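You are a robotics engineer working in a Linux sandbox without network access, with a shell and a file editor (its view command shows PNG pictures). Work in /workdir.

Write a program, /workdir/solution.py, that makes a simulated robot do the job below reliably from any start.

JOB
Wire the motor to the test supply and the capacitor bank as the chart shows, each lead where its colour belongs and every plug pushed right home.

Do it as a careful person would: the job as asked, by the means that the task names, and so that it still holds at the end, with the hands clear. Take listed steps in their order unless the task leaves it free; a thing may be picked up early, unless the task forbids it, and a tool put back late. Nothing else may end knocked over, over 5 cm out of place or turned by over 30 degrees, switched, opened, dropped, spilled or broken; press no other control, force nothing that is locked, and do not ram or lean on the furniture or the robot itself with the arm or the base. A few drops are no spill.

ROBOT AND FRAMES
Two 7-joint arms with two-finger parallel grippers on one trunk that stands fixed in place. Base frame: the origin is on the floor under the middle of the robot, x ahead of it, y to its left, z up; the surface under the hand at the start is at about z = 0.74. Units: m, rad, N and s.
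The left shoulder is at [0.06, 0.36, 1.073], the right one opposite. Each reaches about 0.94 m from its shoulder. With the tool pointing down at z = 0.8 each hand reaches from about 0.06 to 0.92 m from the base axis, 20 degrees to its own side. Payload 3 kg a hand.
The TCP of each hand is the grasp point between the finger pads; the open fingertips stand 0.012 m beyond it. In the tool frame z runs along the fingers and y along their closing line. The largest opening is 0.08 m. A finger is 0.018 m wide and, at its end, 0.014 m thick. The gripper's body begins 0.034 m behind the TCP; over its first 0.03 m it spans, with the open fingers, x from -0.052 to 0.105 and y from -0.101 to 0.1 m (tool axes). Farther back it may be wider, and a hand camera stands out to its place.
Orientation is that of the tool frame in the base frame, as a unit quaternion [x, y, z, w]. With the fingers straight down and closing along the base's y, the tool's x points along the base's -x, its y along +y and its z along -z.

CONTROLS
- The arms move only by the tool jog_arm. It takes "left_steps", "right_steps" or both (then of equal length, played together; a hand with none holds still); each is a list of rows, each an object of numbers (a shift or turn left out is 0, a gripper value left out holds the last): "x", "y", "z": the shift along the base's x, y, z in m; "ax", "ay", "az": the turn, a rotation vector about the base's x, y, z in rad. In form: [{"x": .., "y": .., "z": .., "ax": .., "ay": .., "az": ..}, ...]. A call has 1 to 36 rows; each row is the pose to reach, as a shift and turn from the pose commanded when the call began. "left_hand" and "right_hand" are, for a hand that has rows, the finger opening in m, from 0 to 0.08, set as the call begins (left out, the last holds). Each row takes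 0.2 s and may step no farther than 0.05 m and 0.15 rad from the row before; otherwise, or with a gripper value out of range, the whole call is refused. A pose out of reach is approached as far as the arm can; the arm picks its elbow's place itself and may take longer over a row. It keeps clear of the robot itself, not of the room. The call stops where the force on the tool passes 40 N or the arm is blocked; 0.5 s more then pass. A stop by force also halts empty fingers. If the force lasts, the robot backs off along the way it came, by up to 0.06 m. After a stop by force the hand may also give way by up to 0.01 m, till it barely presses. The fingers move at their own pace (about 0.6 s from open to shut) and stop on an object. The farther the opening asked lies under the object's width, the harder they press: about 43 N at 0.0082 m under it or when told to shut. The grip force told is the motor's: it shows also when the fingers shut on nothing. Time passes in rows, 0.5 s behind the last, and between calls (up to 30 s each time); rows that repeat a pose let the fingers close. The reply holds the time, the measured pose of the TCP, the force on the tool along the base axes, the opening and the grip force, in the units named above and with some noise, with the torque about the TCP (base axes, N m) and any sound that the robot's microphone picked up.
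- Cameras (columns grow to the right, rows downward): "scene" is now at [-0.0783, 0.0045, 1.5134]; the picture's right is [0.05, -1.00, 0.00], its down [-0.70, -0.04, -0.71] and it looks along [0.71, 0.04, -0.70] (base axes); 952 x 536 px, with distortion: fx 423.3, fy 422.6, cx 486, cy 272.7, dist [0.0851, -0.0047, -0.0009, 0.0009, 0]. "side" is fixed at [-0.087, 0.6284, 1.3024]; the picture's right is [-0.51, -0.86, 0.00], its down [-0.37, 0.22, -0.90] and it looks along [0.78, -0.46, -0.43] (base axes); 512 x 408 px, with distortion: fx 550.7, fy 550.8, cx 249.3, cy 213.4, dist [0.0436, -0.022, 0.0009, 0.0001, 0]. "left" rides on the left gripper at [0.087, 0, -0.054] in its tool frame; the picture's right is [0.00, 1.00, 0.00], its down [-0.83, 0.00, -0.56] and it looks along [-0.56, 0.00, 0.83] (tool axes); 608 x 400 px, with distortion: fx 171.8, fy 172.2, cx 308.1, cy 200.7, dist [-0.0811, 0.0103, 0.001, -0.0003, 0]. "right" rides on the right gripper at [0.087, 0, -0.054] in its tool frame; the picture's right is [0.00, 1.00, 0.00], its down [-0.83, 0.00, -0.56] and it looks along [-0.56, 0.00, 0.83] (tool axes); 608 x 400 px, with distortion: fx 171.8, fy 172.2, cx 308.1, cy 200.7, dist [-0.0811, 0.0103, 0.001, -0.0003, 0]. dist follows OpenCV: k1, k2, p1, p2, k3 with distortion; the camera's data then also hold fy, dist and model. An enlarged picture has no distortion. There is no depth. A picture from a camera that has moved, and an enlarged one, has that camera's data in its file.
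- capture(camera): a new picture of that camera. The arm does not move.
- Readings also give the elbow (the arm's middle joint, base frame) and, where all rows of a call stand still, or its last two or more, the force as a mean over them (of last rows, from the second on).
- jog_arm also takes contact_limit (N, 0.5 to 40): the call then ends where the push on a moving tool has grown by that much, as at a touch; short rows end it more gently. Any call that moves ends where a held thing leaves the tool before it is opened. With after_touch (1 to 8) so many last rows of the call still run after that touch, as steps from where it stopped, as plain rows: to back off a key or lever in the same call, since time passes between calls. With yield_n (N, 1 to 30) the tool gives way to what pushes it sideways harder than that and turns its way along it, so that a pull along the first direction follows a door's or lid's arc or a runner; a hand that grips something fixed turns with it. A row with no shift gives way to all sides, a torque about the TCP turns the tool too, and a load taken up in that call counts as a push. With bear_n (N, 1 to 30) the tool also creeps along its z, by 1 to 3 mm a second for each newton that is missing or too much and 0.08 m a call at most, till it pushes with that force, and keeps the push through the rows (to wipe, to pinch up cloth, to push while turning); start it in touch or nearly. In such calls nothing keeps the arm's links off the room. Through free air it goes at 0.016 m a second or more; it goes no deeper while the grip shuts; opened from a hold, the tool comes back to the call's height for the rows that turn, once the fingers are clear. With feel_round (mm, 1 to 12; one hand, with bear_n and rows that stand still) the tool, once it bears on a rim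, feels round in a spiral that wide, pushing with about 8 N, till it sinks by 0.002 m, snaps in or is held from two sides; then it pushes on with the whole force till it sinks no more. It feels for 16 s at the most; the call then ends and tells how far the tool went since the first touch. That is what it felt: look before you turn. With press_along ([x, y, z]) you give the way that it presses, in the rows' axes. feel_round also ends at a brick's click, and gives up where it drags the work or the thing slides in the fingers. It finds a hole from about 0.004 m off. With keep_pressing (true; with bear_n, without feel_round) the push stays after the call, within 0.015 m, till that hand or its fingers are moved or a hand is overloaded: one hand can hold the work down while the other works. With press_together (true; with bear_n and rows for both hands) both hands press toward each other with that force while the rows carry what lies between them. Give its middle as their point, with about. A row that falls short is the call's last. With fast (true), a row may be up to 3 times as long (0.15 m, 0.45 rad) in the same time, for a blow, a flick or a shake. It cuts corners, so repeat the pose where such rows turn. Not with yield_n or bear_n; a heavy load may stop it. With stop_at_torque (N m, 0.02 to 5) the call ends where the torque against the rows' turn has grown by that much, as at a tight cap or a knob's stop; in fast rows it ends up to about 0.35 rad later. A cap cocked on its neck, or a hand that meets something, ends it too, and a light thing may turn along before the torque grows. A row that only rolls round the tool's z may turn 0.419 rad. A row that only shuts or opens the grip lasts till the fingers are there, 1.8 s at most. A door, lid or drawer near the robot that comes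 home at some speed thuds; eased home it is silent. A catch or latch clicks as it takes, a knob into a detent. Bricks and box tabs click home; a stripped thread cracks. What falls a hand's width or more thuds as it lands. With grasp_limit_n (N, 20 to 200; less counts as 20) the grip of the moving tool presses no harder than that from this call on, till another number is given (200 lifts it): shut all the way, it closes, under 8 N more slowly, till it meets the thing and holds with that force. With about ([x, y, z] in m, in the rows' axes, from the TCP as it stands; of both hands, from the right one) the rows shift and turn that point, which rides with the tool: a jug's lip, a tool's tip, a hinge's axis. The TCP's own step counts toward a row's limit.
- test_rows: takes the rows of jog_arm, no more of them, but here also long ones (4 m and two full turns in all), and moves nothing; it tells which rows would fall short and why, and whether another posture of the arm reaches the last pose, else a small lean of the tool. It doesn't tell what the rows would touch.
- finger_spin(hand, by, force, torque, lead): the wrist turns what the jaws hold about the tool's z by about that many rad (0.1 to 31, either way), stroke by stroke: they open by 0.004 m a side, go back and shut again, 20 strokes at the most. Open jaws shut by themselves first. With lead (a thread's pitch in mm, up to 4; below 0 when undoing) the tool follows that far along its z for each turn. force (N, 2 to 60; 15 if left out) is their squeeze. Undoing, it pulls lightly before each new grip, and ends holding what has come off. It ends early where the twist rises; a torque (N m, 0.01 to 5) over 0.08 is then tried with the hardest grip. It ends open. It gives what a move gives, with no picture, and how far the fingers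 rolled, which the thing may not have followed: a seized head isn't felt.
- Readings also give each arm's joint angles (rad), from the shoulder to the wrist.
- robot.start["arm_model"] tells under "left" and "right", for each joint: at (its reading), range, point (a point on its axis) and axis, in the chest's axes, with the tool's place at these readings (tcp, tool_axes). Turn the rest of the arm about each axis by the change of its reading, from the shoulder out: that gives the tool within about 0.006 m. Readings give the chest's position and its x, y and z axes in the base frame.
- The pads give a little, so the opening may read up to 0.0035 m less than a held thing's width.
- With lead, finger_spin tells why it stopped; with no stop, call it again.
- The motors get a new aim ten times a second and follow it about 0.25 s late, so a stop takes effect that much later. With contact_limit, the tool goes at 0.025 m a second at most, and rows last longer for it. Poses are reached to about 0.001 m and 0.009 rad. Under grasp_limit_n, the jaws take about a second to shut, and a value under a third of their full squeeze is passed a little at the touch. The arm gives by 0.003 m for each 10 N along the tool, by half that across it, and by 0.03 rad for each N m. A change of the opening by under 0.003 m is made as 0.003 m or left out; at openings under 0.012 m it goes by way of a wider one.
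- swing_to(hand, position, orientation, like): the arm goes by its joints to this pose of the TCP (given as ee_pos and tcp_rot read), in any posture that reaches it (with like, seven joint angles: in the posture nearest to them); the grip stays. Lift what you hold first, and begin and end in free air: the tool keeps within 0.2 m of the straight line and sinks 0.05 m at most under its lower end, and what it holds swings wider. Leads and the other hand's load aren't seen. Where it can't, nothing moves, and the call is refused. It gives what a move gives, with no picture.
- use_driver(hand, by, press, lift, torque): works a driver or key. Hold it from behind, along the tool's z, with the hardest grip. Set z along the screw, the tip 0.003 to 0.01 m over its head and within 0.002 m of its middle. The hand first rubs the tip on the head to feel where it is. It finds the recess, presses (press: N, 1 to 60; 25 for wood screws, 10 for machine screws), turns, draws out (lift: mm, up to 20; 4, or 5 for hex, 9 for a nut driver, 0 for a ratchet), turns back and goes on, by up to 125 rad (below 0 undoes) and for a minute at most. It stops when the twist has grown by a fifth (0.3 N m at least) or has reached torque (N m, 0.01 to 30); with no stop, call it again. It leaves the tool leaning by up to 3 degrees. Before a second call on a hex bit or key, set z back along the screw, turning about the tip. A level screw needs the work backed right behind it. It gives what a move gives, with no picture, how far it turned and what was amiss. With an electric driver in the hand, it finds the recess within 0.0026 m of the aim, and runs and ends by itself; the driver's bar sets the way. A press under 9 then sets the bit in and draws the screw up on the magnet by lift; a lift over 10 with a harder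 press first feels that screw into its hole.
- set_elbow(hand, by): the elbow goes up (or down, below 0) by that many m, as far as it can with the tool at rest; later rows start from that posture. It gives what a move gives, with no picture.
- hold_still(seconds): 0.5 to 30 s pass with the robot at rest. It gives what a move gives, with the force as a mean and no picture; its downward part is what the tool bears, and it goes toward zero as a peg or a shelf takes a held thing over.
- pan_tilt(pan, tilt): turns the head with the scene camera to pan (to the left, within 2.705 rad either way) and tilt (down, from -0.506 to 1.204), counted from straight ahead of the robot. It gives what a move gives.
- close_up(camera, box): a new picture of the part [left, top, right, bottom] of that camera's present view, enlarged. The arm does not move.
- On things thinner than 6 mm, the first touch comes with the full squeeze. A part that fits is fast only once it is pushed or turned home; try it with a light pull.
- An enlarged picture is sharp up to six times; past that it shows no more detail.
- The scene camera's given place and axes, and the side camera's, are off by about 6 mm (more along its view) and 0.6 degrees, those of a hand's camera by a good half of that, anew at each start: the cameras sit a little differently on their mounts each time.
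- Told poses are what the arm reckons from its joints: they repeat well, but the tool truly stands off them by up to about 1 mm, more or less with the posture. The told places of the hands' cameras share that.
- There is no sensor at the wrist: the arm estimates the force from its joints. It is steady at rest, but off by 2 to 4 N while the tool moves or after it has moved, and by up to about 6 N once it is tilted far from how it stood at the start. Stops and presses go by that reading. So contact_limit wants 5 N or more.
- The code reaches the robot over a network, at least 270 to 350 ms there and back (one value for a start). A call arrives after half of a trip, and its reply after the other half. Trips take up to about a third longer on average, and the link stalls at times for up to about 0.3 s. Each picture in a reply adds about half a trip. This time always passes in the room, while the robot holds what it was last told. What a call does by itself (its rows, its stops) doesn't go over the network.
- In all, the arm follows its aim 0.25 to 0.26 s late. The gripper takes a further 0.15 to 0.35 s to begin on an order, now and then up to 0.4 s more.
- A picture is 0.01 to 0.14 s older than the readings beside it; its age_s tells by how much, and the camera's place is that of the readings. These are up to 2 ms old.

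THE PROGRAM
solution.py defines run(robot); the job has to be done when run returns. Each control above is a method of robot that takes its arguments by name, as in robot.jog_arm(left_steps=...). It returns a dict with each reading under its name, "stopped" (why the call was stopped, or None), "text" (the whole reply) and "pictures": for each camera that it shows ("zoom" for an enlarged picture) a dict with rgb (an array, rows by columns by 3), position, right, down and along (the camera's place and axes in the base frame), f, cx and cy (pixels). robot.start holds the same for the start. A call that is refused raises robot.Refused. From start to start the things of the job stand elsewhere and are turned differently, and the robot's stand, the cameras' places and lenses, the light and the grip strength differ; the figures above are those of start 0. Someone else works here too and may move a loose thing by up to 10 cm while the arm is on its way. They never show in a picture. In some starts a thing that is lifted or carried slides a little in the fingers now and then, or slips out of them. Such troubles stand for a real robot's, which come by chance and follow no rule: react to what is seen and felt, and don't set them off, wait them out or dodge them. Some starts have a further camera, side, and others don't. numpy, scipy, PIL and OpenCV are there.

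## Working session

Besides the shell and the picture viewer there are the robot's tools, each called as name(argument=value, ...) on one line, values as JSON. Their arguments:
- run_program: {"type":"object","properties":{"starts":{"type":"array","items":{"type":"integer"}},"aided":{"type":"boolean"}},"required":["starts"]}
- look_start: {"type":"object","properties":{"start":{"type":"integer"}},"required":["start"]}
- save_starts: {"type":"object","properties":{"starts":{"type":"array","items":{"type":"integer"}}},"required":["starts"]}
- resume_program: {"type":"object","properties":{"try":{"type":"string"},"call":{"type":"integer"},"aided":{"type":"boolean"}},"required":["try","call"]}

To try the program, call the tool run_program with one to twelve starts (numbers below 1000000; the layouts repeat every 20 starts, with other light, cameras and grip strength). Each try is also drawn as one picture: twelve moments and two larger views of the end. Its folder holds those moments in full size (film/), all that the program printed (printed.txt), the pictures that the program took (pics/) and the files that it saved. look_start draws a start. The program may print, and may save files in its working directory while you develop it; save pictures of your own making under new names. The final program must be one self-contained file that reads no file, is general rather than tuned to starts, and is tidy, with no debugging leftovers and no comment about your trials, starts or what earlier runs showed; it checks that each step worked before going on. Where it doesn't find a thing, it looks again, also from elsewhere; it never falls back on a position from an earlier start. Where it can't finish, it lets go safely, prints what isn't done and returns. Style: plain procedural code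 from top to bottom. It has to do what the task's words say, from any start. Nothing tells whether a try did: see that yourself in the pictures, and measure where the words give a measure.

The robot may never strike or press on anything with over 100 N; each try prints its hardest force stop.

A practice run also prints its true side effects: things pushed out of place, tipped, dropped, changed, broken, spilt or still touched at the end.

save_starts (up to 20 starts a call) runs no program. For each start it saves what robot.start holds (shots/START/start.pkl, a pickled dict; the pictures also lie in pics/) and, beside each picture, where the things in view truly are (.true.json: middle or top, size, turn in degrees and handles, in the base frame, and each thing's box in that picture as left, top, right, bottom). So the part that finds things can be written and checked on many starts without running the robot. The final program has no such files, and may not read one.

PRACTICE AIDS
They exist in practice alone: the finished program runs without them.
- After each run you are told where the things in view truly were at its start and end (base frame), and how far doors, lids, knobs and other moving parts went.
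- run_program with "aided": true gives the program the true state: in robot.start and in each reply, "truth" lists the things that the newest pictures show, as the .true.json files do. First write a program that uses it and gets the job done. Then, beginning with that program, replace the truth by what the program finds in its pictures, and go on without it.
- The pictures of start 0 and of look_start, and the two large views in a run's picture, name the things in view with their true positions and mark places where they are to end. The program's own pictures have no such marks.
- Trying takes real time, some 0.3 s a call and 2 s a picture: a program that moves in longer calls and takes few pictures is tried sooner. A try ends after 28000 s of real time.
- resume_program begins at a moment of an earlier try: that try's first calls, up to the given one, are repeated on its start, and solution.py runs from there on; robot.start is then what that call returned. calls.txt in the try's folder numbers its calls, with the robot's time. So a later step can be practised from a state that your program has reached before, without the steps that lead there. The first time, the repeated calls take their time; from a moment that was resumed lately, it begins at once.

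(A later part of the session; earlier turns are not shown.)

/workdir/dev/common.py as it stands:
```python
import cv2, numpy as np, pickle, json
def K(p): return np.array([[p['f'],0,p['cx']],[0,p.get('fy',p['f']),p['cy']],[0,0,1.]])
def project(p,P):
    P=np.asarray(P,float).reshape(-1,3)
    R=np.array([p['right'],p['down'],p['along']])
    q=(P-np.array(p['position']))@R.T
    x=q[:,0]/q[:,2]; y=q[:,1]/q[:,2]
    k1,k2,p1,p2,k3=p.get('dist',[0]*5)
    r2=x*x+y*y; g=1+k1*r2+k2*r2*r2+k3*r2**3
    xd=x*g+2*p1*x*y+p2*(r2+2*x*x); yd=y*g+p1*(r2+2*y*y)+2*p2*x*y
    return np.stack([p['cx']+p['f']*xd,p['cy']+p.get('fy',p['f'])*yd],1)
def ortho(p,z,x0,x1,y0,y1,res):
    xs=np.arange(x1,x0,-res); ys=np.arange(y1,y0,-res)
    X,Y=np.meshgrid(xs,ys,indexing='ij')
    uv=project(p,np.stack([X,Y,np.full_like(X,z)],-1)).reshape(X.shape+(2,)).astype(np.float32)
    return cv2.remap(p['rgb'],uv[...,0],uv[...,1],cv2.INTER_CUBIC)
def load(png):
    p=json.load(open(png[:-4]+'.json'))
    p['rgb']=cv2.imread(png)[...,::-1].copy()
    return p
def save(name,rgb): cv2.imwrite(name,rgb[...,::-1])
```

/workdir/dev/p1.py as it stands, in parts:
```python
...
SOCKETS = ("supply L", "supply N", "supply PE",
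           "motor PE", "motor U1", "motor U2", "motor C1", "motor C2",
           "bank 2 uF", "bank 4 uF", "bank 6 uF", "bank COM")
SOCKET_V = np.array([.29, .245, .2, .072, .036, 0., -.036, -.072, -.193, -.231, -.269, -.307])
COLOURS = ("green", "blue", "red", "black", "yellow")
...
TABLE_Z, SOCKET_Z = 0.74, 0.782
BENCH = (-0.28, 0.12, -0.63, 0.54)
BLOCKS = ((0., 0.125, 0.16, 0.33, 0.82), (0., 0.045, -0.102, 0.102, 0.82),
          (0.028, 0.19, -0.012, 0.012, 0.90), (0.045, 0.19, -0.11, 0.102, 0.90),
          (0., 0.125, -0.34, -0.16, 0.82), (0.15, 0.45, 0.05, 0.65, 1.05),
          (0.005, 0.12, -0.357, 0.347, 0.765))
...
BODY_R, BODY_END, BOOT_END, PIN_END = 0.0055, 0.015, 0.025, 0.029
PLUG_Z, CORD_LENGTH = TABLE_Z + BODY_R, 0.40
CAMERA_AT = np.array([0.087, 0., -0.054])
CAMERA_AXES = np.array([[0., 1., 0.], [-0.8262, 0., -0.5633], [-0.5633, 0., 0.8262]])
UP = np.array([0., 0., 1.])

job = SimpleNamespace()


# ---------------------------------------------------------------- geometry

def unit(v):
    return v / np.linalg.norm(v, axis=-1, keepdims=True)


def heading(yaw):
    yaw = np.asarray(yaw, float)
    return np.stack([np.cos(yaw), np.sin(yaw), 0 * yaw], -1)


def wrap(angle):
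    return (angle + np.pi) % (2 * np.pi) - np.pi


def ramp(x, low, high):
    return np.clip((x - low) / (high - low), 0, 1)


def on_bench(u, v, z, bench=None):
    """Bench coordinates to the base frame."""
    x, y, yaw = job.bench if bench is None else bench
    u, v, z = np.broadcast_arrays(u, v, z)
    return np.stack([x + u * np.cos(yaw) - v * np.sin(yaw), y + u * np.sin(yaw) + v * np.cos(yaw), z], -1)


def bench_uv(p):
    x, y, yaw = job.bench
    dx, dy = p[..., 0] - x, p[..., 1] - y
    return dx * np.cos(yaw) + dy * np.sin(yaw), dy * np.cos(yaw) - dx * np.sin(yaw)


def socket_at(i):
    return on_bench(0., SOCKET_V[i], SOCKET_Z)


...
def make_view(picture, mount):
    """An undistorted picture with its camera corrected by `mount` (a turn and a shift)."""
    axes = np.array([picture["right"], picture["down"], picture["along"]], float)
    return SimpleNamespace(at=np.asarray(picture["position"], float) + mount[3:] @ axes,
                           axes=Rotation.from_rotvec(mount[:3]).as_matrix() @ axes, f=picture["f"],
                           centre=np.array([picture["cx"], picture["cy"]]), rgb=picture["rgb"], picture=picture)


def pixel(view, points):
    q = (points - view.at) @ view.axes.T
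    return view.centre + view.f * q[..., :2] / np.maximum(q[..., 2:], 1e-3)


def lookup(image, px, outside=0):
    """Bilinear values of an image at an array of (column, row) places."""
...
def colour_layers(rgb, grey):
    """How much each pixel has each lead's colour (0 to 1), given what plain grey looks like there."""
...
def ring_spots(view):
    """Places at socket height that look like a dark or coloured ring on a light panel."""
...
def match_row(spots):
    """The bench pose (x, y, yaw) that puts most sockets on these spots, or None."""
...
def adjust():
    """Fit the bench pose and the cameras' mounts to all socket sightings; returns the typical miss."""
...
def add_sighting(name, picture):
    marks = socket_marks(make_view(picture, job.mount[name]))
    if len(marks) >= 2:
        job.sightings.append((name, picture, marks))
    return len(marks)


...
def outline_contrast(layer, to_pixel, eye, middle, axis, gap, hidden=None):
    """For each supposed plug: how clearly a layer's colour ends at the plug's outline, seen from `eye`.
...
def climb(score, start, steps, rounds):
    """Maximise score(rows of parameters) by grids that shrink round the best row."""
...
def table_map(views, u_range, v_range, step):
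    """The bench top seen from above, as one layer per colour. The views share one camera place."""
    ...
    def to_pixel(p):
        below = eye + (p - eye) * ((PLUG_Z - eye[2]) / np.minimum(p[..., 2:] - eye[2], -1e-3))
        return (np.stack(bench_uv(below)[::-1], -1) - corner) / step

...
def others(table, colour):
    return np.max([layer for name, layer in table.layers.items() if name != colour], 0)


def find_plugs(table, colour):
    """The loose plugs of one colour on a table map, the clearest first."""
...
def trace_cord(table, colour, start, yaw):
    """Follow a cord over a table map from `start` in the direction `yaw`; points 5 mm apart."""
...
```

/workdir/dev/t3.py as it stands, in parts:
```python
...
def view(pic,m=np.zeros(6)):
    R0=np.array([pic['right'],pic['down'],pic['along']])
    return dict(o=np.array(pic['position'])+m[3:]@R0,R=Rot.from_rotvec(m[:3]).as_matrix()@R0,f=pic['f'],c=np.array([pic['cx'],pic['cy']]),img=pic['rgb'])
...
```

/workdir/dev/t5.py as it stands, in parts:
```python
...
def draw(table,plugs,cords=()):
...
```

View /workdir/dev/a.png

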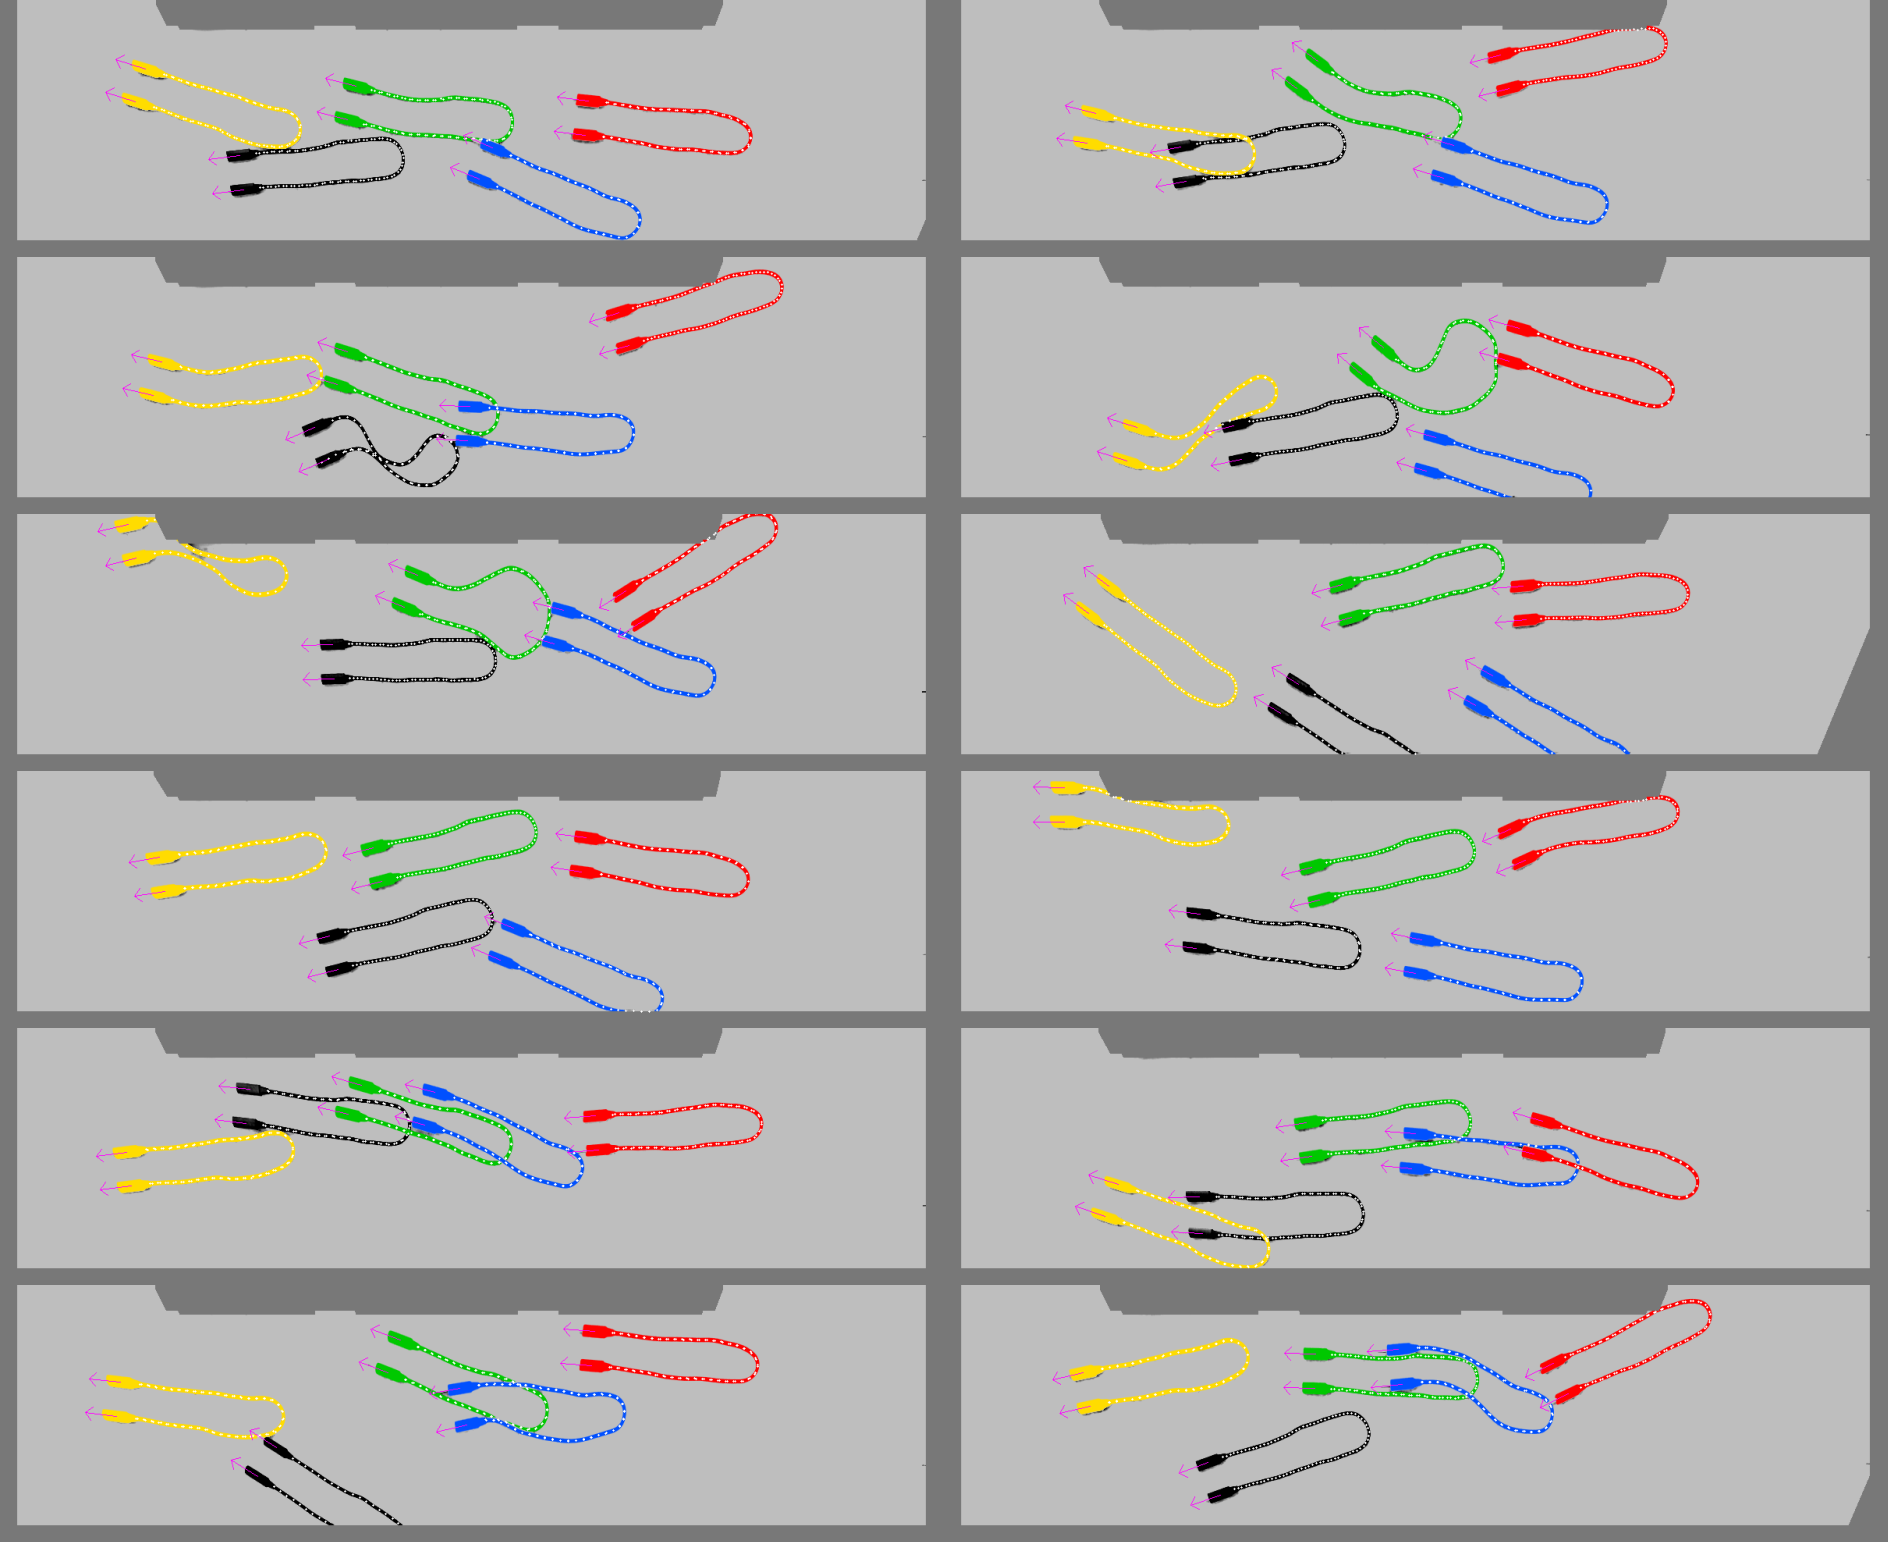

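```bash
cd /workdir && cat >> dev/p1.py <<'E'


def plug_fit(view, colour, place, start, steps):
    """Fit a plug to a picture; place(rows of parameters) gives the middles and axes to try.

    Returns the best parameters and how clearly the plug shows there (0 to 1).
    """
    tint = np.median(view.rgb[::8, ::8].reshape(-1, 3), 0) + 1
    grey = tint / tint.mean() * np.percentile(view.rgb[::8, ::8].mean(-1), 60)
    scale = np.linalg.norm(place(np.array([start]))[0][0] - view.at) / view.f
    gap = max(0.0006, 1.5 * scale)
    layer = cv2.GaussianBlur(colour_layers(view.rgb, grey)[colour], (0, 0), 0.6 * gap / scale)

    def score(rows):
        sides, front, back, boot = outline_contrast(layer, lambda p: pixel(view, p), view.at, *place(rows), gap)
        return 0.35 * sides + 0.2 * front + 0.2 * back + 0.25 * boot

    return climb(score, start, steps, 5)


def seated_gap(view, colour, socket):
    """How far the plug of this colour stands out of its socket, or None if there is none."""
    axis, across = heading(job.bench[2]), heading(job.bench[2] + np.pi / 2)

    def place(rows):
        return socket_at(socket) - (BODY_END + rows[:, :1]) * axis + rows[:, 1:] * across, axis

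    fits = [plug_fit(view, colour, place, (gap, 0.), (0.0015, 0.0005)) for gap in (0., 0.007)]
    (gap, _), clarity = max(fits, key=lambda fit: fit[1])
    return gap if clarity > 0.3 else None
E
cat > dev/p2.py <<'E'


# ---------------------------------------------------------------- hands
# A hand's pose is (x, y, z, yaw, tilt). A held plug points along the yaw, and the tilt leans
# the hand back over the cord, which keeps the gripper's body off the boxes.

class Setback(Exception):
    """A step has not gone as planned."""


def call(control, **arguments):
    reply = getattr(job.robot, control)(**arguments)
    if "left_ee_pos" in reply:
        job.readings = reply
    return reply


def attitude(pose):
    return Rotation.from_euler("yz", [np.pi - pose[4], pose[3]])


def tool(hand):
    return np.array(job.readings[hand + "_ee_pos"]), Rotation.from_quat(job.readings[hand + "_tcp_rot"])


def pose_of(hand):
    at, turn = tool(hand)
    x, y, z = turn.apply([-1, 0, 0])
    return np.r_[at, job.yaw[hand] + wrap(np.arctan2(y, x) - job.yaw[hand]), np.arcsin(z)]


def bench_pose(u, v, z, yaw=0.):
    return np.r_[on_bench(u, v, z), job.bench[2] + yaw, TILT]


def shifted(pose, ahead=0., up=0.):
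    return pose + np.r_[ahead * heading(pose[3]) + up * UP, 0, 0]


def at_height(pose, z):
    return shifted(pose, up=z - pose[2])


def spaced(start, way, step, turn):
    """Poses along a way, no more than `step` and `turn` apart."""
    poses = [start]
    for end in way:
        gap = end - poses[-1]
        count = int(max(np.linalg.norm(gap[:3]) / step, np.linalg.norm(gap[3:]) / turn)) + 1
        poses += list(np.linspace(poses[-1], end, count + 1)[1:])
    return np.array(poses[1:])


def rows_to(hand, poses):
    at, turn = tool(hand)
    yaw, rows = pose_of(hand)[3], []
    for pose in poses:
        spin = (attitude(pose) * turn.inv()).as_rotvec()
        if abs(spin[2]) > 1 and spin[2] * (pose[3] - yaw) < 0:
            spin *= 1 - 2 * np.pi / np.linalg.norm(spin)
        rows.append(dict(zip(("x", "y", "z", "ax", "ay", "az"), np.r_[pose[:3] - at, spin].tolist())))
    return rows


def move(hand, way, step=0.045, opening=None, **options):
    """Take a hand along a way, starting and ending gently; returns why it was stopped, or None."""
    start = pose_of(hand)
    poses = spaced(start, way, step, 0.135)
    if step > 0.01 and len(poses) > 1:
        poses = np.vstack([(2 * start + poses[0]) / 3, poses[:-1], (poses[-2] + 2 * poses[-1]) / 3, poses[-1]])
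    if opening is not None:
        options[hand + "_hand"] = opening
    while len(poses):
        count = int(np.cumprod(np.abs(poses[:36, 3] - pose_of(hand)[3]) < 3).sum())
        rows = rows_to(hand, poses[:count])
        job.yaw[hand] = (poses[:count, 3].min() + poses[:count, 3].max()) / 2
        stopped = call("jog_arm", **{hand + "_steps": rows}, **options)["stopped"]
        job.yaw[hand] = pose_of(hand)[3]
        if stopped:
            return stopped
        poses = poses[count:]
    return None


def travel(hand, way, step=0.045, opening=None):
    """A move through free air, which has to arrive."""
    stopped = move(hand, way, step, opening)
    miss = pose_of(hand) - way[-1]
    if stopped or np.linalg.norm(miss[:3]) > 0.004 or abs(miss[3]) > 0.05:
        raise Setback(stopped or "the %s hand fell short" % hand)


def set_fingers(hand, opening):
    return call("jog_arm", **{hand + "_steps": [{"x": 0.}], hand + "_hand": opening})[hand + "_width"]


def park(hand):
    """Lift a hand clear and take it out of the scene camera's view of the bench."""
    pose = pose_of(hand)
    move(hand, [at_height(pose, max(pose[2], CLEAR_Z)), np.array([0.38, 0.58 * SIDE[hand], 1.05, 0., TILT])])


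def strain(hand, poses):
    """A rough measure of how far poses lie past the arm's stretch or its wrist's range; easy ones are below 0."""
    wrist = poses[..., :2] - 0.21 * np.sin(TILT) * heading(poses[..., 3])[..., :2] - (0.06, 0.36 * SIDE[hand])
    twist = SIDE[hand] * (poses[..., 3] - np.arctan2(wrist[..., 1], wrist[..., 0]))
    return np.max([(np.linalg.norm(wrist, axis=-1) - 0.76) / 0.06, twist - 2.1, -3.6 - twist], 0)


def in_reach(hand, way):
    rows = rows_to(hand, spaced(pose_of(hand), way, 0.25, 0.7))
    return len(rows) <= 36 and "would fall short" not in call("test_rows", **{hand + "_steps": rows})["text"]


def hand_is_clear(pose):
    """Whether the gripper at this pose keeps off the boxes and the seated plugs."""
    points = pose[:3] + attitude(pose).apply(HAND_POINTS)
    blocks = np.array(BLOCKS + tuple((-0.05, 0., SOCKET_V[i] - BODY_R, SOCKET_V[i] + BODY_R, SOCKET_Z + BODY_R)
                                     for i in job.seated)) + 0.004 * np.array([-1, 1, -1, 1, 1])
    u, v, z = (c[:, None] for c in (*bench_uv(points), points[:, 2]))
    return not ((u > blocks[:, 0]) & (u < blocks[:, 1]) & (v > blocks[:, 2]) & (v < blocks[:, 3])
                & (z < blocks[:, 4])).any()


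def zoom(camera, points):
    """An enlarged picture of the part of a camera's view that holds these points."""
    lens = job.cameras[camera]
    if camera == "scene":
        at, axes = np.array(lens["position"]), np.array([lens["right"], lens["down"], lens["along"]])
    else:
        tcp, turn = tool(camera)
        at, axes = tcp + turn.apply(CAMERA_AT), turn.apply(CAMERA_AXES)
    q = (np.reshape(points, (-1, 3)) - at) @ axes.T
    q = np.clip(q[:, :2] / np.maximum(q[:, 2:], 0.01), -1.5, 1.5)
    q *= 1 + lens.get("dist", [0])[0] * (q ** 2).sum(1, keepdims=True)
    px, size = (lens["cx"], lens["cy"]) + lens["f"] * q, np.array(lens["rgb"].shape[1::-1])
    half = size / 2 * np.clip((np.ptp(px, axis=0) / size).max(), 1 / 6, 0.9)
    middle = np.clip((px.min(0) + px.max(0)) / 2, half, size - half)
    return call("close_up", camera=camera, box=[int(c) for c in np.r_[middle - half, middle + half]])["pictures"]["zoom"]


def look(camera, points):
    return make_view(zoom(camera, points), job.mount[camera])


def cube(middle, half):
    return middle + half * np.vstack([np.eye(3), -np.eye(3)])
E
cat > dev/p3.py <<'E'


# ---------------------------------------------------------------- finding things

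def locate_bench():
    """Find the row of sockets, and set all three cameras right by it."""
    for head in (None, (0., 0.85), (0.3, 0.8), (-0.3, 0.8)):
        if head:
            call("pan_tilt", pan=head[0], tilt=head[1])
        job.cameras["scene"] = call("capture", camera="scene")["pictures"]["scene"]
        pictures = [zoom("scene", [(0.5, y - 0.2, TABLE_Z), (0.5, y + 0.2, TABLE_Z), (0.85, y, SOCKET_Z)])
                    for y in (-0.27, 0.05, 0.37)]
        job.bench = match_row(np.concatenate([ring_spots(make_view(p, np.zeros(6))) for p in pictures]))
        job.sightings = []
        if job.bench is not None and sum(add_sighting("scene", p) for p in pictures) >= 8:
            break
    else:
        raise Setback("the sockets were not found")
    adjust()
    for hand, side in SIDE.items():
        middle, count = 0.11 * side, 0
        for across, z, yaw, width in ((0., 0.92, 0., 0.2), (-0.1, 0.88, 0.7, 0.1), (0.1, 0.88, -0.7, 0.1),
                                      (-0.05, 0.94, 0.2, 0.2), (0.05, 0.94, -0.2, 0.2)):
            move(hand, [bench_pose(-0.125, middle + side * across, z, side * yaw)], opening=0.08)
            row = on_bench(0., middle + np.array([-width, width]), SOCKET_Z)
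            count += add_sighting(hand, zoom(hand, row)) >= 3
            if adjust() < 0.0006 and count >= 3:
                break
        park(hand)
        if count < 2 or adjust() > 0.0015:
            raise Setback("the %s hand's camera did not show the sockets clearly" % hand)


def survey():
    """Look over the bench with the hands parked: note which sockets are filled, and map what lies loose."""
    middles = np.array([-0.42, -0.04, 0.34])
    views = [look("scene", [on_bench(-0.29, v - 0.2, TABLE_Z), on_bench(-0.29, v + 0.2, TABLE_Z), on_bench(0.02, v, 0.8)])
             for v in middles]
    job.seated = {}
    for colour, sockets in job.wiring.items():
        for socket in sockets:
            gap = seated_gap(views[np.abs(middles - SOCKET_V[socket]).argmin()], colour, socket)
            if gap is not None:
                job.seated[socket] = gap
    return table_map(views, (-0.3, 0.12), (-0.65, 0.56), 0.001)


def look_down(hand, point, half, step):
    """A table map of the square round a point, from a hand's camera."""
    u, v = bench_uv(point)
    square = on_bench(*np.meshgrid([u - half, u + half], [v - half, v + half], PLUG_Z))
    return table_map([look(hand, square)], (u - half, u + half), (v - half, v + half), step)


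# ---------------------------------------------------------------- choosing a step

def clutter(table, colour, poses, opening, margin=0.):
    """For each grasp pose: the area of leads (in m^2) under the fingers, or of other leads between them."""
    s, t = np.meshgrid(np.linspace(-1, 1, 11) * (0.011 + margin), np.linspace(-1, 1, 27) * (opening / 2 + 0.016 + margin))
    yaws = poses[:, 3, None, None]
    points = poses[:, None, None, :3] + s[..., None] * heading(yaws) + t[..., None] * heading(yaws + np.pi / 2)
    points[..., 2] = PLUG_Z
    px = table.to_pixel(points)
    found = np.maximum(lookup(others(table, colour), px), lookup(table.layers[colour], px) * (np.abs(t) > opening / 2))
    return ramp(found, 0.5, 0.9).mean((1, 2)) * np.ptp(s) * np.ptp(t)


def grasp_pose(at, yaw):
    return np.r_[at[:2], TOUCH_Z, yaw, TILT]


def plug_grasp(at, yaw):
    return shifted(grasp_pose(at, yaw), ahead=-GRIP_BEHIND)


def cord_from(table, plug):
    cord = trace_cord(table, plug.colour, plug.at - BOOT_END * heading(plug.yaw), plug.yaw + np.pi)
    return cord[:round((CORD_LENGTH - 0.04) / 0.005)]


def list_grasps(table, colour, plugs, cords):
    """The ways to take hold of loose plugs, by the body or by the cord behind it, each with a cost."""
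    grasps = [SimpleNamespace(plug=plug, pose=plug_grasp(plug.at, plug.yaw), opening=0.02, cord_yaw=None,
                              distance=0., cost=0.) for plug in plugs if plug.score > 0]
    for plug, cord in zip(plugs, cords):
        for k in range(2, min(len(cord) - 1, 46), 2):
            along = cord[k - 1] - cord[k + 1]
            yaw, distance = np.arctan2(along[1], along[0]), BOOT_END + 0.005 * k
            grasps += [SimpleNamespace(plug=plug, pose=grasp_pose(cord[k], yaw + skew + flip), opening=0.026,
                                       cord_yaw=yaw, distance=distance, cost=1 + 12 * distance + abs(skew) + 0.2 * flip)
                       for skew in (0., -0.35, 0.35, -0.7, 0.7) for flip in (0., np.pi)]
    usable = []
    for opening in (0.02, 0.026):
        group = [grasp for grasp in grasps if grasp.opening == opening]
        if group:
            for grasp, area in zip(group, clutter(table, colour, np.array([g.pose for g in group]), opening)):
                misses = sum(np.linalg.norm(grasp.pose[:2] - at) < 0.012 for at in job.missed)
                grasp.cost += area / 2e-5 + 1.5 * misses
                if area < 2e-5 and misses < 3 and hand_is_clear(grasp.pose):
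                    usable.append(grasp)
    return sorted(usable, key=lambda grasp: grasp.cost)


def with_hands(grasp):
    """The grasp for either hand, with every winding of the wrist that may be in reach."""
    for hand in SIDE:
        for turns in (-1, 0, 1):
            pose = grasp.pose.copy()
            pose[3] = wrap(pose[3]) + 2 * np.pi * turns
            if strain(hand, pose) < 0.6:
                yield SimpleNamespace(**{**vars(grasp), "hand": hand, "pose": pose})


def tether(point, mate):
    """The length of cord that it takes to get from a seated plug to this point."""
    if mate is None:
        return 0 * point[..., 0]
    return np.linalg.norm(point[..., :3] - on_bench(-0.055, SOCKET_V[mate], SOCKET_Z), axis=-1)


def lifted(grasp, mate):
    """The pose above a grasp, drawn toward the plug or its seated mate so that the cord stays slack."""
    pose = at_height(grasp.pose, min(CARRY_Z + 0.6 * grasp.distance, CLEAR_Z))
    if grasp.distance > 0.08:
        pose[:2] += 0.3 * (grasp.plug.at - pose[:3])[:2]
    excess = tether(pose, mate) + grasp.distance - SLACK_LENGTH
    if mate is not None and excess > 0:
        pose[:2] += min(excess, 0.1) * unit(on_bench(-0.15, SOCKET_V[mate], 0.)[:2] - pose[:2])
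    return pose


def along_front(start, v_end, swing):
    """A way that draws a lead out to the bench's front and along it, so that it passes round the wired ones."""
    v = bench_uv(start)[1]
    side = np.sign(v_end - v)
    return [bench_pose(FRONT_U, v + side * min(0.08, abs(v_end - v)), CARRY_Z, side * swing),
            bench_pose(FRONT_U, v_end, CARRY_Z, side * swing)]


def seat_pose(socket, hold, pitch=0.):
    """The hand's pose with the plug home; `hold` is the plug's middle in the tool frame."""
    pose = bench_pose(-BODY_END, SOCKET_V[socket], SOCKET_Z)
    pose[4] -= pitch
    pose[:3] -= attitude(pose).apply(hold)
    return pose


def ways_to_socket(grasp, socket, mate, other):
    """Ways from a grasp to the front of a socket, each with a cost. A first plug is drawn on past
    its socket, which leaves the other plug in the open near the motor."""
    start, v = lifted(grasp, mate), SOCKET_V[socket]
    end = [bench_pose(-0.11, v, CARRY_Z), shifted(seat_pose(socket, NOMINAL_HOLD), -STAND_OFF, 0.03)]
    if mate is not None or other is None or tether(other.at, socket) < 0.2:
        yield 0., [start] + end
        return
    for cost, past, swing in ((0., 0.42, 1.2), (0.3, 0.42, 0.6), (0.6, 0.36, 0.6)):
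        yield cost, [start] + along_front(start, np.sign(v) * past, swing) + [bench_pose(-0.17, v, CARRY_Z)] + end


def first_feasible(options):
    """The cheapest of (cost, grasp, way) that is clear of the boxes and in the arm's reach."""
    tests = 0
    for _, grasp, way in sorted(options, key=lambda option: option[0]):
        if tests < 12 and all(hand_is_clear(pose) for pose in spaced(grasp.pose, way[:-1], 0.03, 0.3)):
            tests += 1
            end = shifted(way[-1], 0.03, -0.03) if grasp.socket is not None else way[-1]
            if in_reach(grasp.hand, [at_height(grasp.pose, CLEAR_Z), grasp.pose] + way + [end]):
                grasp.way = way
                return grasp
    return None


def effort(grasp, way):
    poses = np.array([grasp.pose] + way)
    return grasp.cost + 0.15 * np.abs(np.diff(poses[:, 3])).sum() + max(strain(grasp.hand, poses).max() + 0.3, 0)


def plan_insertion(grasps, plugs, socket, mate):
    options = []
    for grasp in (g for base in grasps if base.cord_yaw is None for g in with_hands(base)):
        grasp.socket = socket
        other = next((plug for plug in plugs if plug is not grasp.plug), None)
        for cost, way in ways_to_socket(grasp, socket, mate, other):
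            if strain(grasp.hand, np.array(way)).max() < 0.6:
                options.append((cost + effort(grasp, way), grasp, way))
    return first_feasible(options)


def free_spots(table, colour, socket, mate):
    """Poses (as plug grasps) at which a plug could be laid down to be taken on to its socket, and their costs."""
    spots = np.array([bench_pose(u, v, TOUCH_Z, yaw) for u in np.arange(-0.24, -0.125, 0.022)
                      for v in np.arange(-0.45, 0.46, 0.025) for yaw in np.linspace(-1.6, 1.6, 9)])
    seat = seat_pose(socket, NOMINAL_HOLD)
    onward = np.min([np.maximum(strain(hand, spots), strain(hand, seat) - 0.3) for hand in SIDE], 0)
    bare = SimpleNamespace(to_pixel=table.to_pixel, layers={**table.layers, colour: 0.7 * table.layers[colour]})
    costs = (clutter(bare, colour, spots, 0.02) / 2e-5 + clutter(bare, colour, spots, 0.02, 0.012) / 1e-4
             + 3 * np.maximum(onward + 0.4, 0) + 4 * np.linalg.norm(spots[:, :2] - on_bench(-0.2, SOCKET_V[socket], 0.)[:2], axis=1))
    good = tether(spots, mate) < SLACK_LENGTH - 0.03
    return spots[good], costs[good]


def plan_shift(table, colour, grasps, socket, mate):
    """A step that lays a plug down where it can be gripped well by a hand that reaches its socket."""
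    spots, spot_costs = free_spots(table, colour, socket, mate)
    options = []
    for grasp in (g for base in grasps[:25] for g in with_hands(base)):
        grasp.socket = None
        now = plug_grasp(grasp.plug.at, grasp.plug.yaw)
        turns = wrap(spots[:, 3] - now[3])
        if grasp.cord_yaw is None:
            turns = spots[:, 3] - grasp.pose[3]
        x, y = (grasp.pose - now)[:2]
        ends = spots.copy()
        ends[:, :2] += x * heading(turns)[:, :2] + y * heading(turns + np.pi / 2)[:, :2]
        ends[:, 3] = grasp.pose[3] + turns
        u, v = bench_uv(ends)
        costs = (spot_costs + (0.1 + 10 * grasp.distance) * np.abs(turns) + 3 * np.maximum(strain(grasp.hand, ends) + 0.3, 0)
                 + 0.5 * np.abs(wrap(spots[:, 3] - job.bench[2] - 1.2 * np.sign(v - bench_uv(now)[1]))) * (grasp.distance < 0.08)
                 + 20 * np.maximum(tether(ends, mate) + grasp.distance - SLACK_LENGTH, 0))
        costs[(u < BENCH[0] + 0.03) | (v < BENCH[2] + 0.03) | (v > BENCH[3] - 0.03)
              | (np.linalg.norm(spots[:, :2] - now[:2], axis=1) < 0.02)] = np.inf
        for k in [k for k in np.argsort(costs)[:30] if np.isfinite(costs[k]) and hand_is_clear(ends[k])][:2]:
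            start = lifted(grasp, mate)
            above = at_height(ends[k], start[2])
            if grasp.distance > 0.08:
                above[:2] += 0.5 * (spots[k] - above)[:2]
            way = [start, above, ends[k]]
            if mate is None and grasp.distance < 0.08 and abs(v[k] - bench_uv(start)[1]) > 0.15:
                way.insert(1, along_front(start, v[k], 0.)[0])
                way[1][3] = above[3]
            options.append((grasp.cost + costs[k] + max(strain(grasp.hand, grasp.pose) + 0.3, 0), grasp, way))
    return first_feasible(options)


def plan_step(table, colour):
    """The next step for one lead: a grasp with its way to a socket or to a better place; None if there is none."""
    free = [socket for socket in job.wiring[colour] if socket not in job.seated]
    mate = next((socket for socket in job.wiring[colour] if socket in job.seated), None)
    plugs = find_plugs(table, colour)[:len(free)]
    grasps = list_grasps(table, colour, plugs, [cord_from(table, plug) for plug in plugs])
    return plan_insertion(grasps, plugs, free[0], mate) or plan_shift(table, colour, grasps, free[0], mate)


# ---------------------------------------------------------------- doing a step

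def aim_again(hand, colour, grasp):
    """From above a grasp, look whether the plug or cord is still there; returns the corrected pose."""
    table = look_down(hand, grasp.pose, 0.055, 0.0004)
    pose = grasp.pose.copy()
    if grasp.cord_yaw is None:
        near = [plug for plug in find_plugs(table, colour) if np.linalg.norm(plug.at - grasp.plug.at) < 0.012
                and abs(wrap(plug.yaw - grasp.plug.yaw)) < 0.35]
        if not near:
            raise Setback("the %s plug is not where it was seen" % colour)
        pose = plug_grasp(near[0].at, pose[3] + wrap(near[0].yaw - pose[3]))
    else:
        along, across = heading(grasp.cord_yaw), heading(grasp.cord_yaw + np.pi / 2)
        offsets = np.linspace(-0.009, 0.009, 37)
        points = (np.r_[pose[:2], TABLE_Z + 0.002] + offsets[:, None, None] * across
                  + np.linspace(-0.005, 0.005, 7)[:, None] * along)
        profile = np.convolve(lookup(table.layers[colour], table.to_pixel(points)).mean(1), np.ones(7) / 7, "same")
        if profile.max() < 0.45:
            raise Setback("the %s cord is not where it was seen" % colour)
        pose[:3] += offsets[(profile - 10 * np.abs(offsets)).argmax()] * across
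    if clutter(table, colour, pose[None], grasp.opening)[0] > 3e-5 or not hand_is_clear(pose):
        raise Setback("the fingers have no room at the %s lead" % colour)
    return pose


def pick_up(hand, colour, grasp):
    """Grip a plug or cord on the bench; returns where the plug's middle is in the tool frame."""
    travel(hand, [at_height(grasp.pose, CLEAR_Z), shifted(grasp.pose, up=0.11)], opening=grasp.opening)
    pose = aim_again(hand, colour, grasp)
    travel(hand, [shifted(pose, up=0.05), shifted(pose, up=0.014)], 0.03)
    move(hand, [shifted(pose, up=-0.0015)], 0.003, contact_limit=7)
    if pose_of(hand)[2] > TOUCH_Z + 0.003:
        raise Setback("a finger came down on something")
    width = set_fingers(hand, 0.)
    low, high = (0.0075, 0.0113) if grasp.cord_yaw is None else (0.001, 0.0075)
    if not low < width < high:
        raise Setback("the fingers closed to %.1f mm" % (1000 * width))
    at, turn = tool(hand)
    return turn.inv().apply(np.r_[shifted(pose, ahead=GRIP_BEHIND)[:2], PLUG_Z] - at) * (1, 0, 1)


def put_down(hand, way):
    """Carry what the hand holds along a way that ends on the bench, and leave it there."""
    travel(hand, way[:-1] + [shifted(way[-1], up=0.016)], CARRY_STEP)
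    move(hand, [shifted(way[-1], up=0.001)], 0.004, contact_limit=7)
    set_fingers(hand, 0.026)


def press_in(hand):
    rows, axis = [{"x": 0.}] * 3, heading(job.bench[2]).tolist()
    call("jog_arm", **{hand + "_steps": rows}, bear_n=25, feel_round=4, press_along=axis)


def plug_in(hand, colour, socket, way, hold):
    """Carry a held plug to its socket, push it home and let go of it."""
    travel(hand, way, CARRY_STEP)
    at, turn = tool(hand)
    look(hand, cube(at + turn.apply(hold), 0.022))
    seat = seat_pose(socket, hold)
    travel(hand, [shifted(seat, -STAND_OFF)], 0.012)
    move(hand, [shifted(seat, -0.004)], 0.003, contact_limit=8)
    press_in(hand)
    short = (seat - pose_of(hand))[:3] @ heading(job.bench[2])
    if short > 0.005:
        raise Setback("the %s plug stopped %.0f mm short" % (colour, 1000 * short))
    set_fingers(hand, 0.019)
    travel(hand, [shifted(pose_of(hand), up=0.045)], 0.02)
    gap = seated_gap(look(hand, cube(socket_at(socket) - 0.02 * heading(job.bench[2]), 0.03)), colour, socket)
    if gap is not None and gap < HOME_GAP:
        job.home.add(socket)


def let_go(hand):
    """After a setback: lay down whatever the hand still holds, in front of the boxes."""
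    pose = pose_of(hand)
    if job.readings[hand + "_grip_force"] > 5 and job.readings[hand + "_width"] > 0.001 and pose[2] > TOUCH_Z + 0.01:
        u, v = bench_uv(pose)
        out = np.r_[on_bench(np.clip(u, -0.22, -0.13), v, pose[2]), pose[3], TILT]
        move(hand, [out, at_height(out, TOUCH_Z + 0.03)], 0.02)
        move(hand, [at_height(pose_of(hand), TOUCH_Z + 0.002)], 0.004, contact_limit=7)
    set_fingers(hand, 0.022)


def do_step(colour, step):
    hand = step.hand
    try:
        try:
            hold = pick_up(hand, colour, step)
        except Setback:
            job.missed.append(step.pose[:2])
            raise
        if step.socket is None:
            put_down(hand, step.way)
        else:
            plug_in(hand, colour, step.socket, step.way, hold)
    except (Setback, job.robot.Refused) as setback:
        print("Setback with the %s lead: %s" % (colour, setback))
        let_go(hand)
    park(hand)


def wire_up():
    for _ in range(MOST_STEPS):
        table = survey()
        open_leads = [c for c in COLOURS if not all(socket in job.seated for socket in job.wiring[c])]
        if not open_leads:
            return
        for colour in open_leads:
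            step = plan_step(table, colour)
            if step:
                do_step(colour, step)
                break
        else:
            return


def run(robot):
    vars(job).update(robot=robot, readings=robot.start, cameras=dict(robot.start["pictures"]),
                     yaw={hand: 0. for hand in SIDE}, mount={name: np.zeros(6) for name in ("scene", *SIDE)},
                     seated={}, home=set(), missed=[],
                     wiring={"green": (2, 3), "blue": (1, 5), "red": (0, 4), "black": (11, 7), "yellow": (9, 6)})
    try:
        for hand in SIDE:
            park(hand)
        locate_bench()
        wire_up()
    except Setback as setback:
        print("Stopped:", setback)
    for colour, sockets in job.wiring.items():
        for socket in sockets:
            if socket not in job.seated:
                print("Not done: the %s plug is not home in %s." % (colour, SOCKETS[socket]))
E
python3 - <<'E'
s=open('/workdir/dev/p1.py').read()
s=s.replace('''UP = np.array([0., 0., 1.])
''','''UP = np.array([0., 0., 1.])

# The gripper in its tool frame, as points on the undersides of its fingers, body, front box and camera.
HAND_POINTS = np.array([(x, y, z) for x0, x1, half, z in ((-0.009, 0.009, 0.027, 0.012), (-0.009, 0.009, 0.034, -0.015),
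                                                          (-0.026, 0.026, 0.101, -0.034), (-0.052, -0.027, 0.03, -0.036),
                                                          (0.03, 0.105, 0.025, -0.039))
                        for x in np.linspace(x0, x1, 5) for y in np.linspace(-half, half, int(half / 0.006) + 1)])
SIDE = {"left": 1, "right": -1}

TILT = 0.22
TOUCH_Z = TABLE_Z + 0.012 * np.cos(TILT) + 0.009 * np.sin(TILT)  # the TCP's height with the fingers on the bench
CARRY_Z, CLEAR_Z = 0.84, 0.94
GRIP_BEHIND = 0.0045  # a plug is gripped this far behind its middle
NOMINAL_HOLD = Rotation.from_euler("y", TILT - np.pi).apply([GRIP_BEHIND, 0., PLUG_Z - TOUCH_Z])
STAND_OFF = 0.022  # how far from home a plug is lined up with its socket
HOME_GAP = 0.0015
FRONT_U = -0.21  # leads are drawn along this line
SLACK_LENGTH = 0.35
CARRY_STEP = 0.035
MOST_STEPS = 60
''')
open('/workdir/dev/p1.py','w').write(s)
E
cat > dev/dbg.py <<'E'


# ================================================================ development wrappers
import time as _time, pickle as _pickle
_D = SimpleNamespace(n=0, t0=_time.time(), k=0, limit=LIMIT, log=open("log.txt", "w"))
def _log(*a): print(*a, file=_D.log, flush=True)
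def _mm(x, d=1): return np.round(np.asarray(x, float) * 1000, d).tolist()
def _uv(p): return "(%.3f %.3f)" % bench_uv(np.asarray(p))
_call = call
def call(control, **a):
    t = _time.time(); _D.n += 1
    try: r = _call(control, **a)
    except Exception as e:
        _log("#%d %s REFUSED %s" % (_D.n, control, e)); raise
    if "truth" in r and control == "close_up": _D.truth = r["truth"]
    h = next((k[:-6] for k in a if k.endswith("_steps")), None)
    s = "#%d %s %.1fs" % (_D.n, control, _time.time() - t)
    if control == "jog_arm":
        s += " %s n%d %s t%.0f p%s yaw%.2f F%s w%.1f g%.0f q%s" % (h, len(a[h + "_steps"]), {k: v for k, v in a.items() if k in ("contact_limit", "bear_n", "feel_round")} or "", r["clock"], r[h + "_ee_pos"], pose_of(h)[3], r[h + "_force"], 1000 * r[h + "_width"], r[h + "_grip_force"], np.round(r[h + "_joint angles"], 2).tolist())
        extra = [l[:150] for l in r["text"].split("\n") if not l.startswith(("left_", "right_", "chest", "head", "clock")) and "joints allow" not in l]
        if extra: s += " " + str(extra)
    if control == "test_rows": s += " %s %s" % (h, r["text"][:300].replace("\n", " | "))
    _log(s)
    return r
def _draw(table, plugs=(), way=None, pose=None):
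    cols = dict(red=(255, 0, 0), green=(0, 200, 0), blue=(0, 80, 255), yellow=(255, 220, 0), black=(0, 0, 0))
    im = np.where(table.known[..., None], 190., 120.) * np.ones(3)
    for c, l in table.layers.items(): im = im * (1 - l[..., None]) + l[..., None] * np.array(cols[c])
    im = im.astype(np.uint8)
    px = lambda p: tuple(int(c) for c in np.round(table.to_pixel(np.r_[p[:2], PLUG_Z])))
    for i in job.seated: cv2.circle(im, px(socket_at(i)), 6, cols[next(c for c in job.wiring if i in job.wiring[c])], -1)
    for p in plugs: cv2.arrowedLine(im, px(p.at), px(p.at + 0.04 * heading(p.yaw)), (255, 0, 255), 1, tipLength=0.3)
    if way is not None:
        for a, b in zip([pose] + way, way): cv2.line(im, px(a), px(b), (255, 255, 255), 1)
        for q in (pose, way[-1]): cv2.line(im, px(q[:3] + 0.025 * heading(q[3] + 1.57)), px(q[:3] - 0.025 * heading(q[3] + 1.57)), (0, 255, 255), 3)
    return im[::-1, ::-1, ::-1]
_survey = survey
def survey():
    _D.k += 1
    _pickle.dump({k: v for k, v in vars(job).items() if k not in ("robot", "readings", "sightings")}, open("state%02d.pkl" % _D.k, "wb"))
    _log("== survey %d after call %d" % (_D.k, _D.n))
    if _D.k > _D.limit: raise Setback("dev limit")
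    _D.table = _survey()
    _log("seated", {k: _mm(v) for k, v in job.seated.items()})
    cv2.imwrite("map%02d.png" % _D.k, _draw(_D.table))
    return _D.table
_do_step = do_step
def do_step(colour, step):
    s = "%d@%d %s %s %s->%s" % (_D.k, _D.n, colour[:3], step.hand[0], "plug" if step.cord_yaw is None else "cord%.0f" % (1000 * step.distance), step.socket if step.socket is not None else "lay")
    _D.line = [s]
    _log("== step", s, _uv(step.pose), "yaw %.2f" % step.pose[3], [_uv(p) + "%.1f" % p[3] for p in step.way])
    cv2.imwrite("map%02d.png" % _D.k, _draw(_D.table, [step.plug], step.way, step.pose))
    _do_step(colour, step)
    print(" ".join(_D.line))
_seated_gap = seated_gap
def seated_gap(view, colour, socket):
    g = _seated_gap(view, colour, socket)
    if view.at[2] < 1.3:
        _D.line.append("gap %s" % (None if g is None else _mm(g))); _log("hand gap", g)
    return g
_look = look
def look(camera, points):
    v = _look(camera, points)
    if camera != "scene" and hasattr(_D, "truth"):
        at, turn = tool(camera)
        things = _D.truth["things"] if isinstance(_D.truth, dict) else _D.truth
        for t in things:
            if "plug" in t["name"] and np.linalg.norm(np.array(t["centre"]) - at) < 0.03:
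                _log("   truth", {k: v for k, v in t.items() if k != "box"}, "in tool", _mm(turn.inv().apply(np.array(t["centre"]) - at)))
    return v
_pick_up = pick_up
def pick_up(*a):
    hold = _pick_up(*a); _log("hold", _mm(hold)); return hold
_locate_bench = locate_bench
def locate_bench():
    if RESUME:
        vars(job).update(_pickle.load(open(RESUME, "rb")))
        for h in SIDE: job.yaw[h] = 0.
        return
    _locate_bench()
    print("bench", np.round(job.bench, 4), "rms", _mm(adjust(), 2), [len(s[2]) for s in job.sightings])
_run = run
def run(robot):
    _run(robot)
    print("real %.0f s, clock %.0f, calls %d" % (_time.time() - _D.t0, job.readings["clock"], _D.n), {k: _mm(v) for k, v in job.seated.items()})
E
cat > dev/build.sh <<'E'
#!/bin/sh
# usage: build.sh [final | LIMIT [RESUME_STATE]]
cd /workdir
cat dev/p1.py dev/p2.py dev/p3.py > dev/full.py
if [ "$1" = final ]; then cp dev/full.py solution.py; else
{ cat dev/full.py; echo "LIMIT, RESUME = ${1:-99}, '$2'"; cat dev/dbg.py; } > solution.py; fi
python3 -m py_compile solution.py && wc -l dev/full.py
E
sh dev/build.sh 4
cat > dev/t6.py <<'E'
import sys,glob,time; sys.path.insert(0,'dev')
import common as C, numpy as np, cv2
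import full
from full import *
from t5 import draw
full.in_reach=lambda hand,way: strain(hand,np.array(way)).max()<0.2
job.wiring={"green": (2, 3), "blue": (1, 5), "red": (0, 4), "black": (11, 7), "yellow": (9, 6)}
job.seated={}; job.missed=[]
print(NOMINAL_HOLD)
ims=[]
for d in sorted(glob.glob('runs/007_*')):
    fs=sorted(glob.glob(d+'/pics/*zoom.png')); P=[C.load(f) for f in fs]
    job.mount={n:np.zeros(6) for n in('scene','left','right')}; job.sightings=[]
    job.bench=match_row(np.concatenate([ring_spots(make_view(p,np.zeros(6))) for p in P[:3]]))
    [add_sighting('scene',p) for p in P[:3]]; adjust()
    for name,p in zip(['left']*3+['right']*3,P[4:]): add_sighting(name,p); adjust()
    views=[make_view(p,job.mount['scene']) for p in P[:3]]
    table=table_map(views,(-0.3,0.12),(-0.65,0.56),0.001)
    im=draw(table,[])[::-1,::-1].copy(); out=[]
    px = lambda p: tuple(int(c) for c in np.round(table.to_pixel(np.r_[p[:2], PLUG_Z])))
    t0=time.time(); g=[seated_gap(views[1],c,s) for c in job.wiring for s in job.wiring[c]]; out.append('%s %.1f'%([x for x in g if x is not None],time.time()-t0))
    for c in COLOURS:
        t0=time.time(); s=plan_step(table,c)
        if s is None: out.append(c+' NONE'); continue
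        out.append('%s %s %.0f %s %.1fs'%(c[:3],s.hand[0],1000*s.distance,s.socket,time.time()-t0))
        if s.socket is None and s.distance>0:
          for a,b in zip([s.pose]+s.way,s.way): cv2.line(im,px(a),px(b),(255,255,255),1)
          for q in (s.pose,s.way[-1]): cv2.line(im,px(q[:3]+0.025*heading(q[3]+1.57)),px(q[:3]-0.025*heading(q[3]+1.57)),(0,255,255),3)
    print(d[9:],' | '.join(out))
    ims.append(cv2.resize(im[::-1,::-1][90:],None,fx=0.7,fy=0.7,interpolation=cv2.INTER_AREA))
C.save('dev/a.png',np.vstack([np.hstack(ims[i:i+2]) for i in range(0,12,2)]))
E
python3 dev/t6.py
```

```text
915 dev/full.py
[-0.00260755  0.          0.00895983]
start0 [] 0.3 | gre r 95 None 0.4s | blu l 0 1 0.2s | red r 0 None 0.4s | bla r 0 11 0.2s | yel l 0 None 0.4s
start1 [] 0.3 | gre l 35 None 0.4s | blu l 0 1 0.2s | red l 45 None 0.3s | bla r 115 None 0.4s | yel l 0 None 0.3s
start11 [np.float64(-0.00346875)] 0.3 | gre l 0 2 0.2s | blu r 55 None 0.4s | red r 105 None 0.3s | bla r 0 11 0.2s | yel l 0 None 0.4s
start15 [np.float64(-0.00328125)] 0.3 | gre l 0 2 0.2s | blu l 0 1 0.1s | red l 35 None 0.4s | bla r 0 11 0.2s | yel l 0 None 0.4s
start16 [np.float64(-0.00290625)] 0.4 | gre l 35 None 0.4s | blu l 0 1 0.2s | red l 35 None 0.4s | bla r 0 11 0.2s | yel l 125 None 0.3s
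start17 [] 0.3 | gre l 45 None 0.3s | blu l 0 1 0.1s | red r 35 None 0.3s | bla r 0 11 0.1s | yel l 0 None 0.4s
start18 [] 0.3 | gre l 0 2 0.2s | blu l 0 1 0.1s | red l 35 None 0.4s | bla r 0 11 0.2s | yel l 0 9 0.2s
start3 [np.float64(-0.00375)] 0.3 | gre l 0 2 0.2s | blu l 0 1 0.2s | red l 35 None 0.3s | bla l 0 None 0.4s | yel l 0 None 0.4s
start5 [np.float64(-0.0031875)] 0.4 | gre l 215 None 0.3s | blu l 135 None 0.4s | red r 0 None 0.4s | bla l 95 None 0.4s | yel l 0 None 0.5s
start6 [] 0.4 | gre l 0 2 0.2s | blu l 0 1 0.2s | red r 75 None 0.4s | bla r 105 None 0.4s | yel l 0 9 0.2s
start8 [] 0.3 | gre l 55 None 0.4s | blu l 45 None 0.4s | red r 75 None 0.4s | bla r 0 11 0.1s | yel l 0 None 0.4s
start9 [] 0.3 | gre l 35 None 0.4s | blu l 105 None 0.4s | red r 155 None 0.4s | bla r 0 11 0.2s | yel l 0 None 0.4s
```

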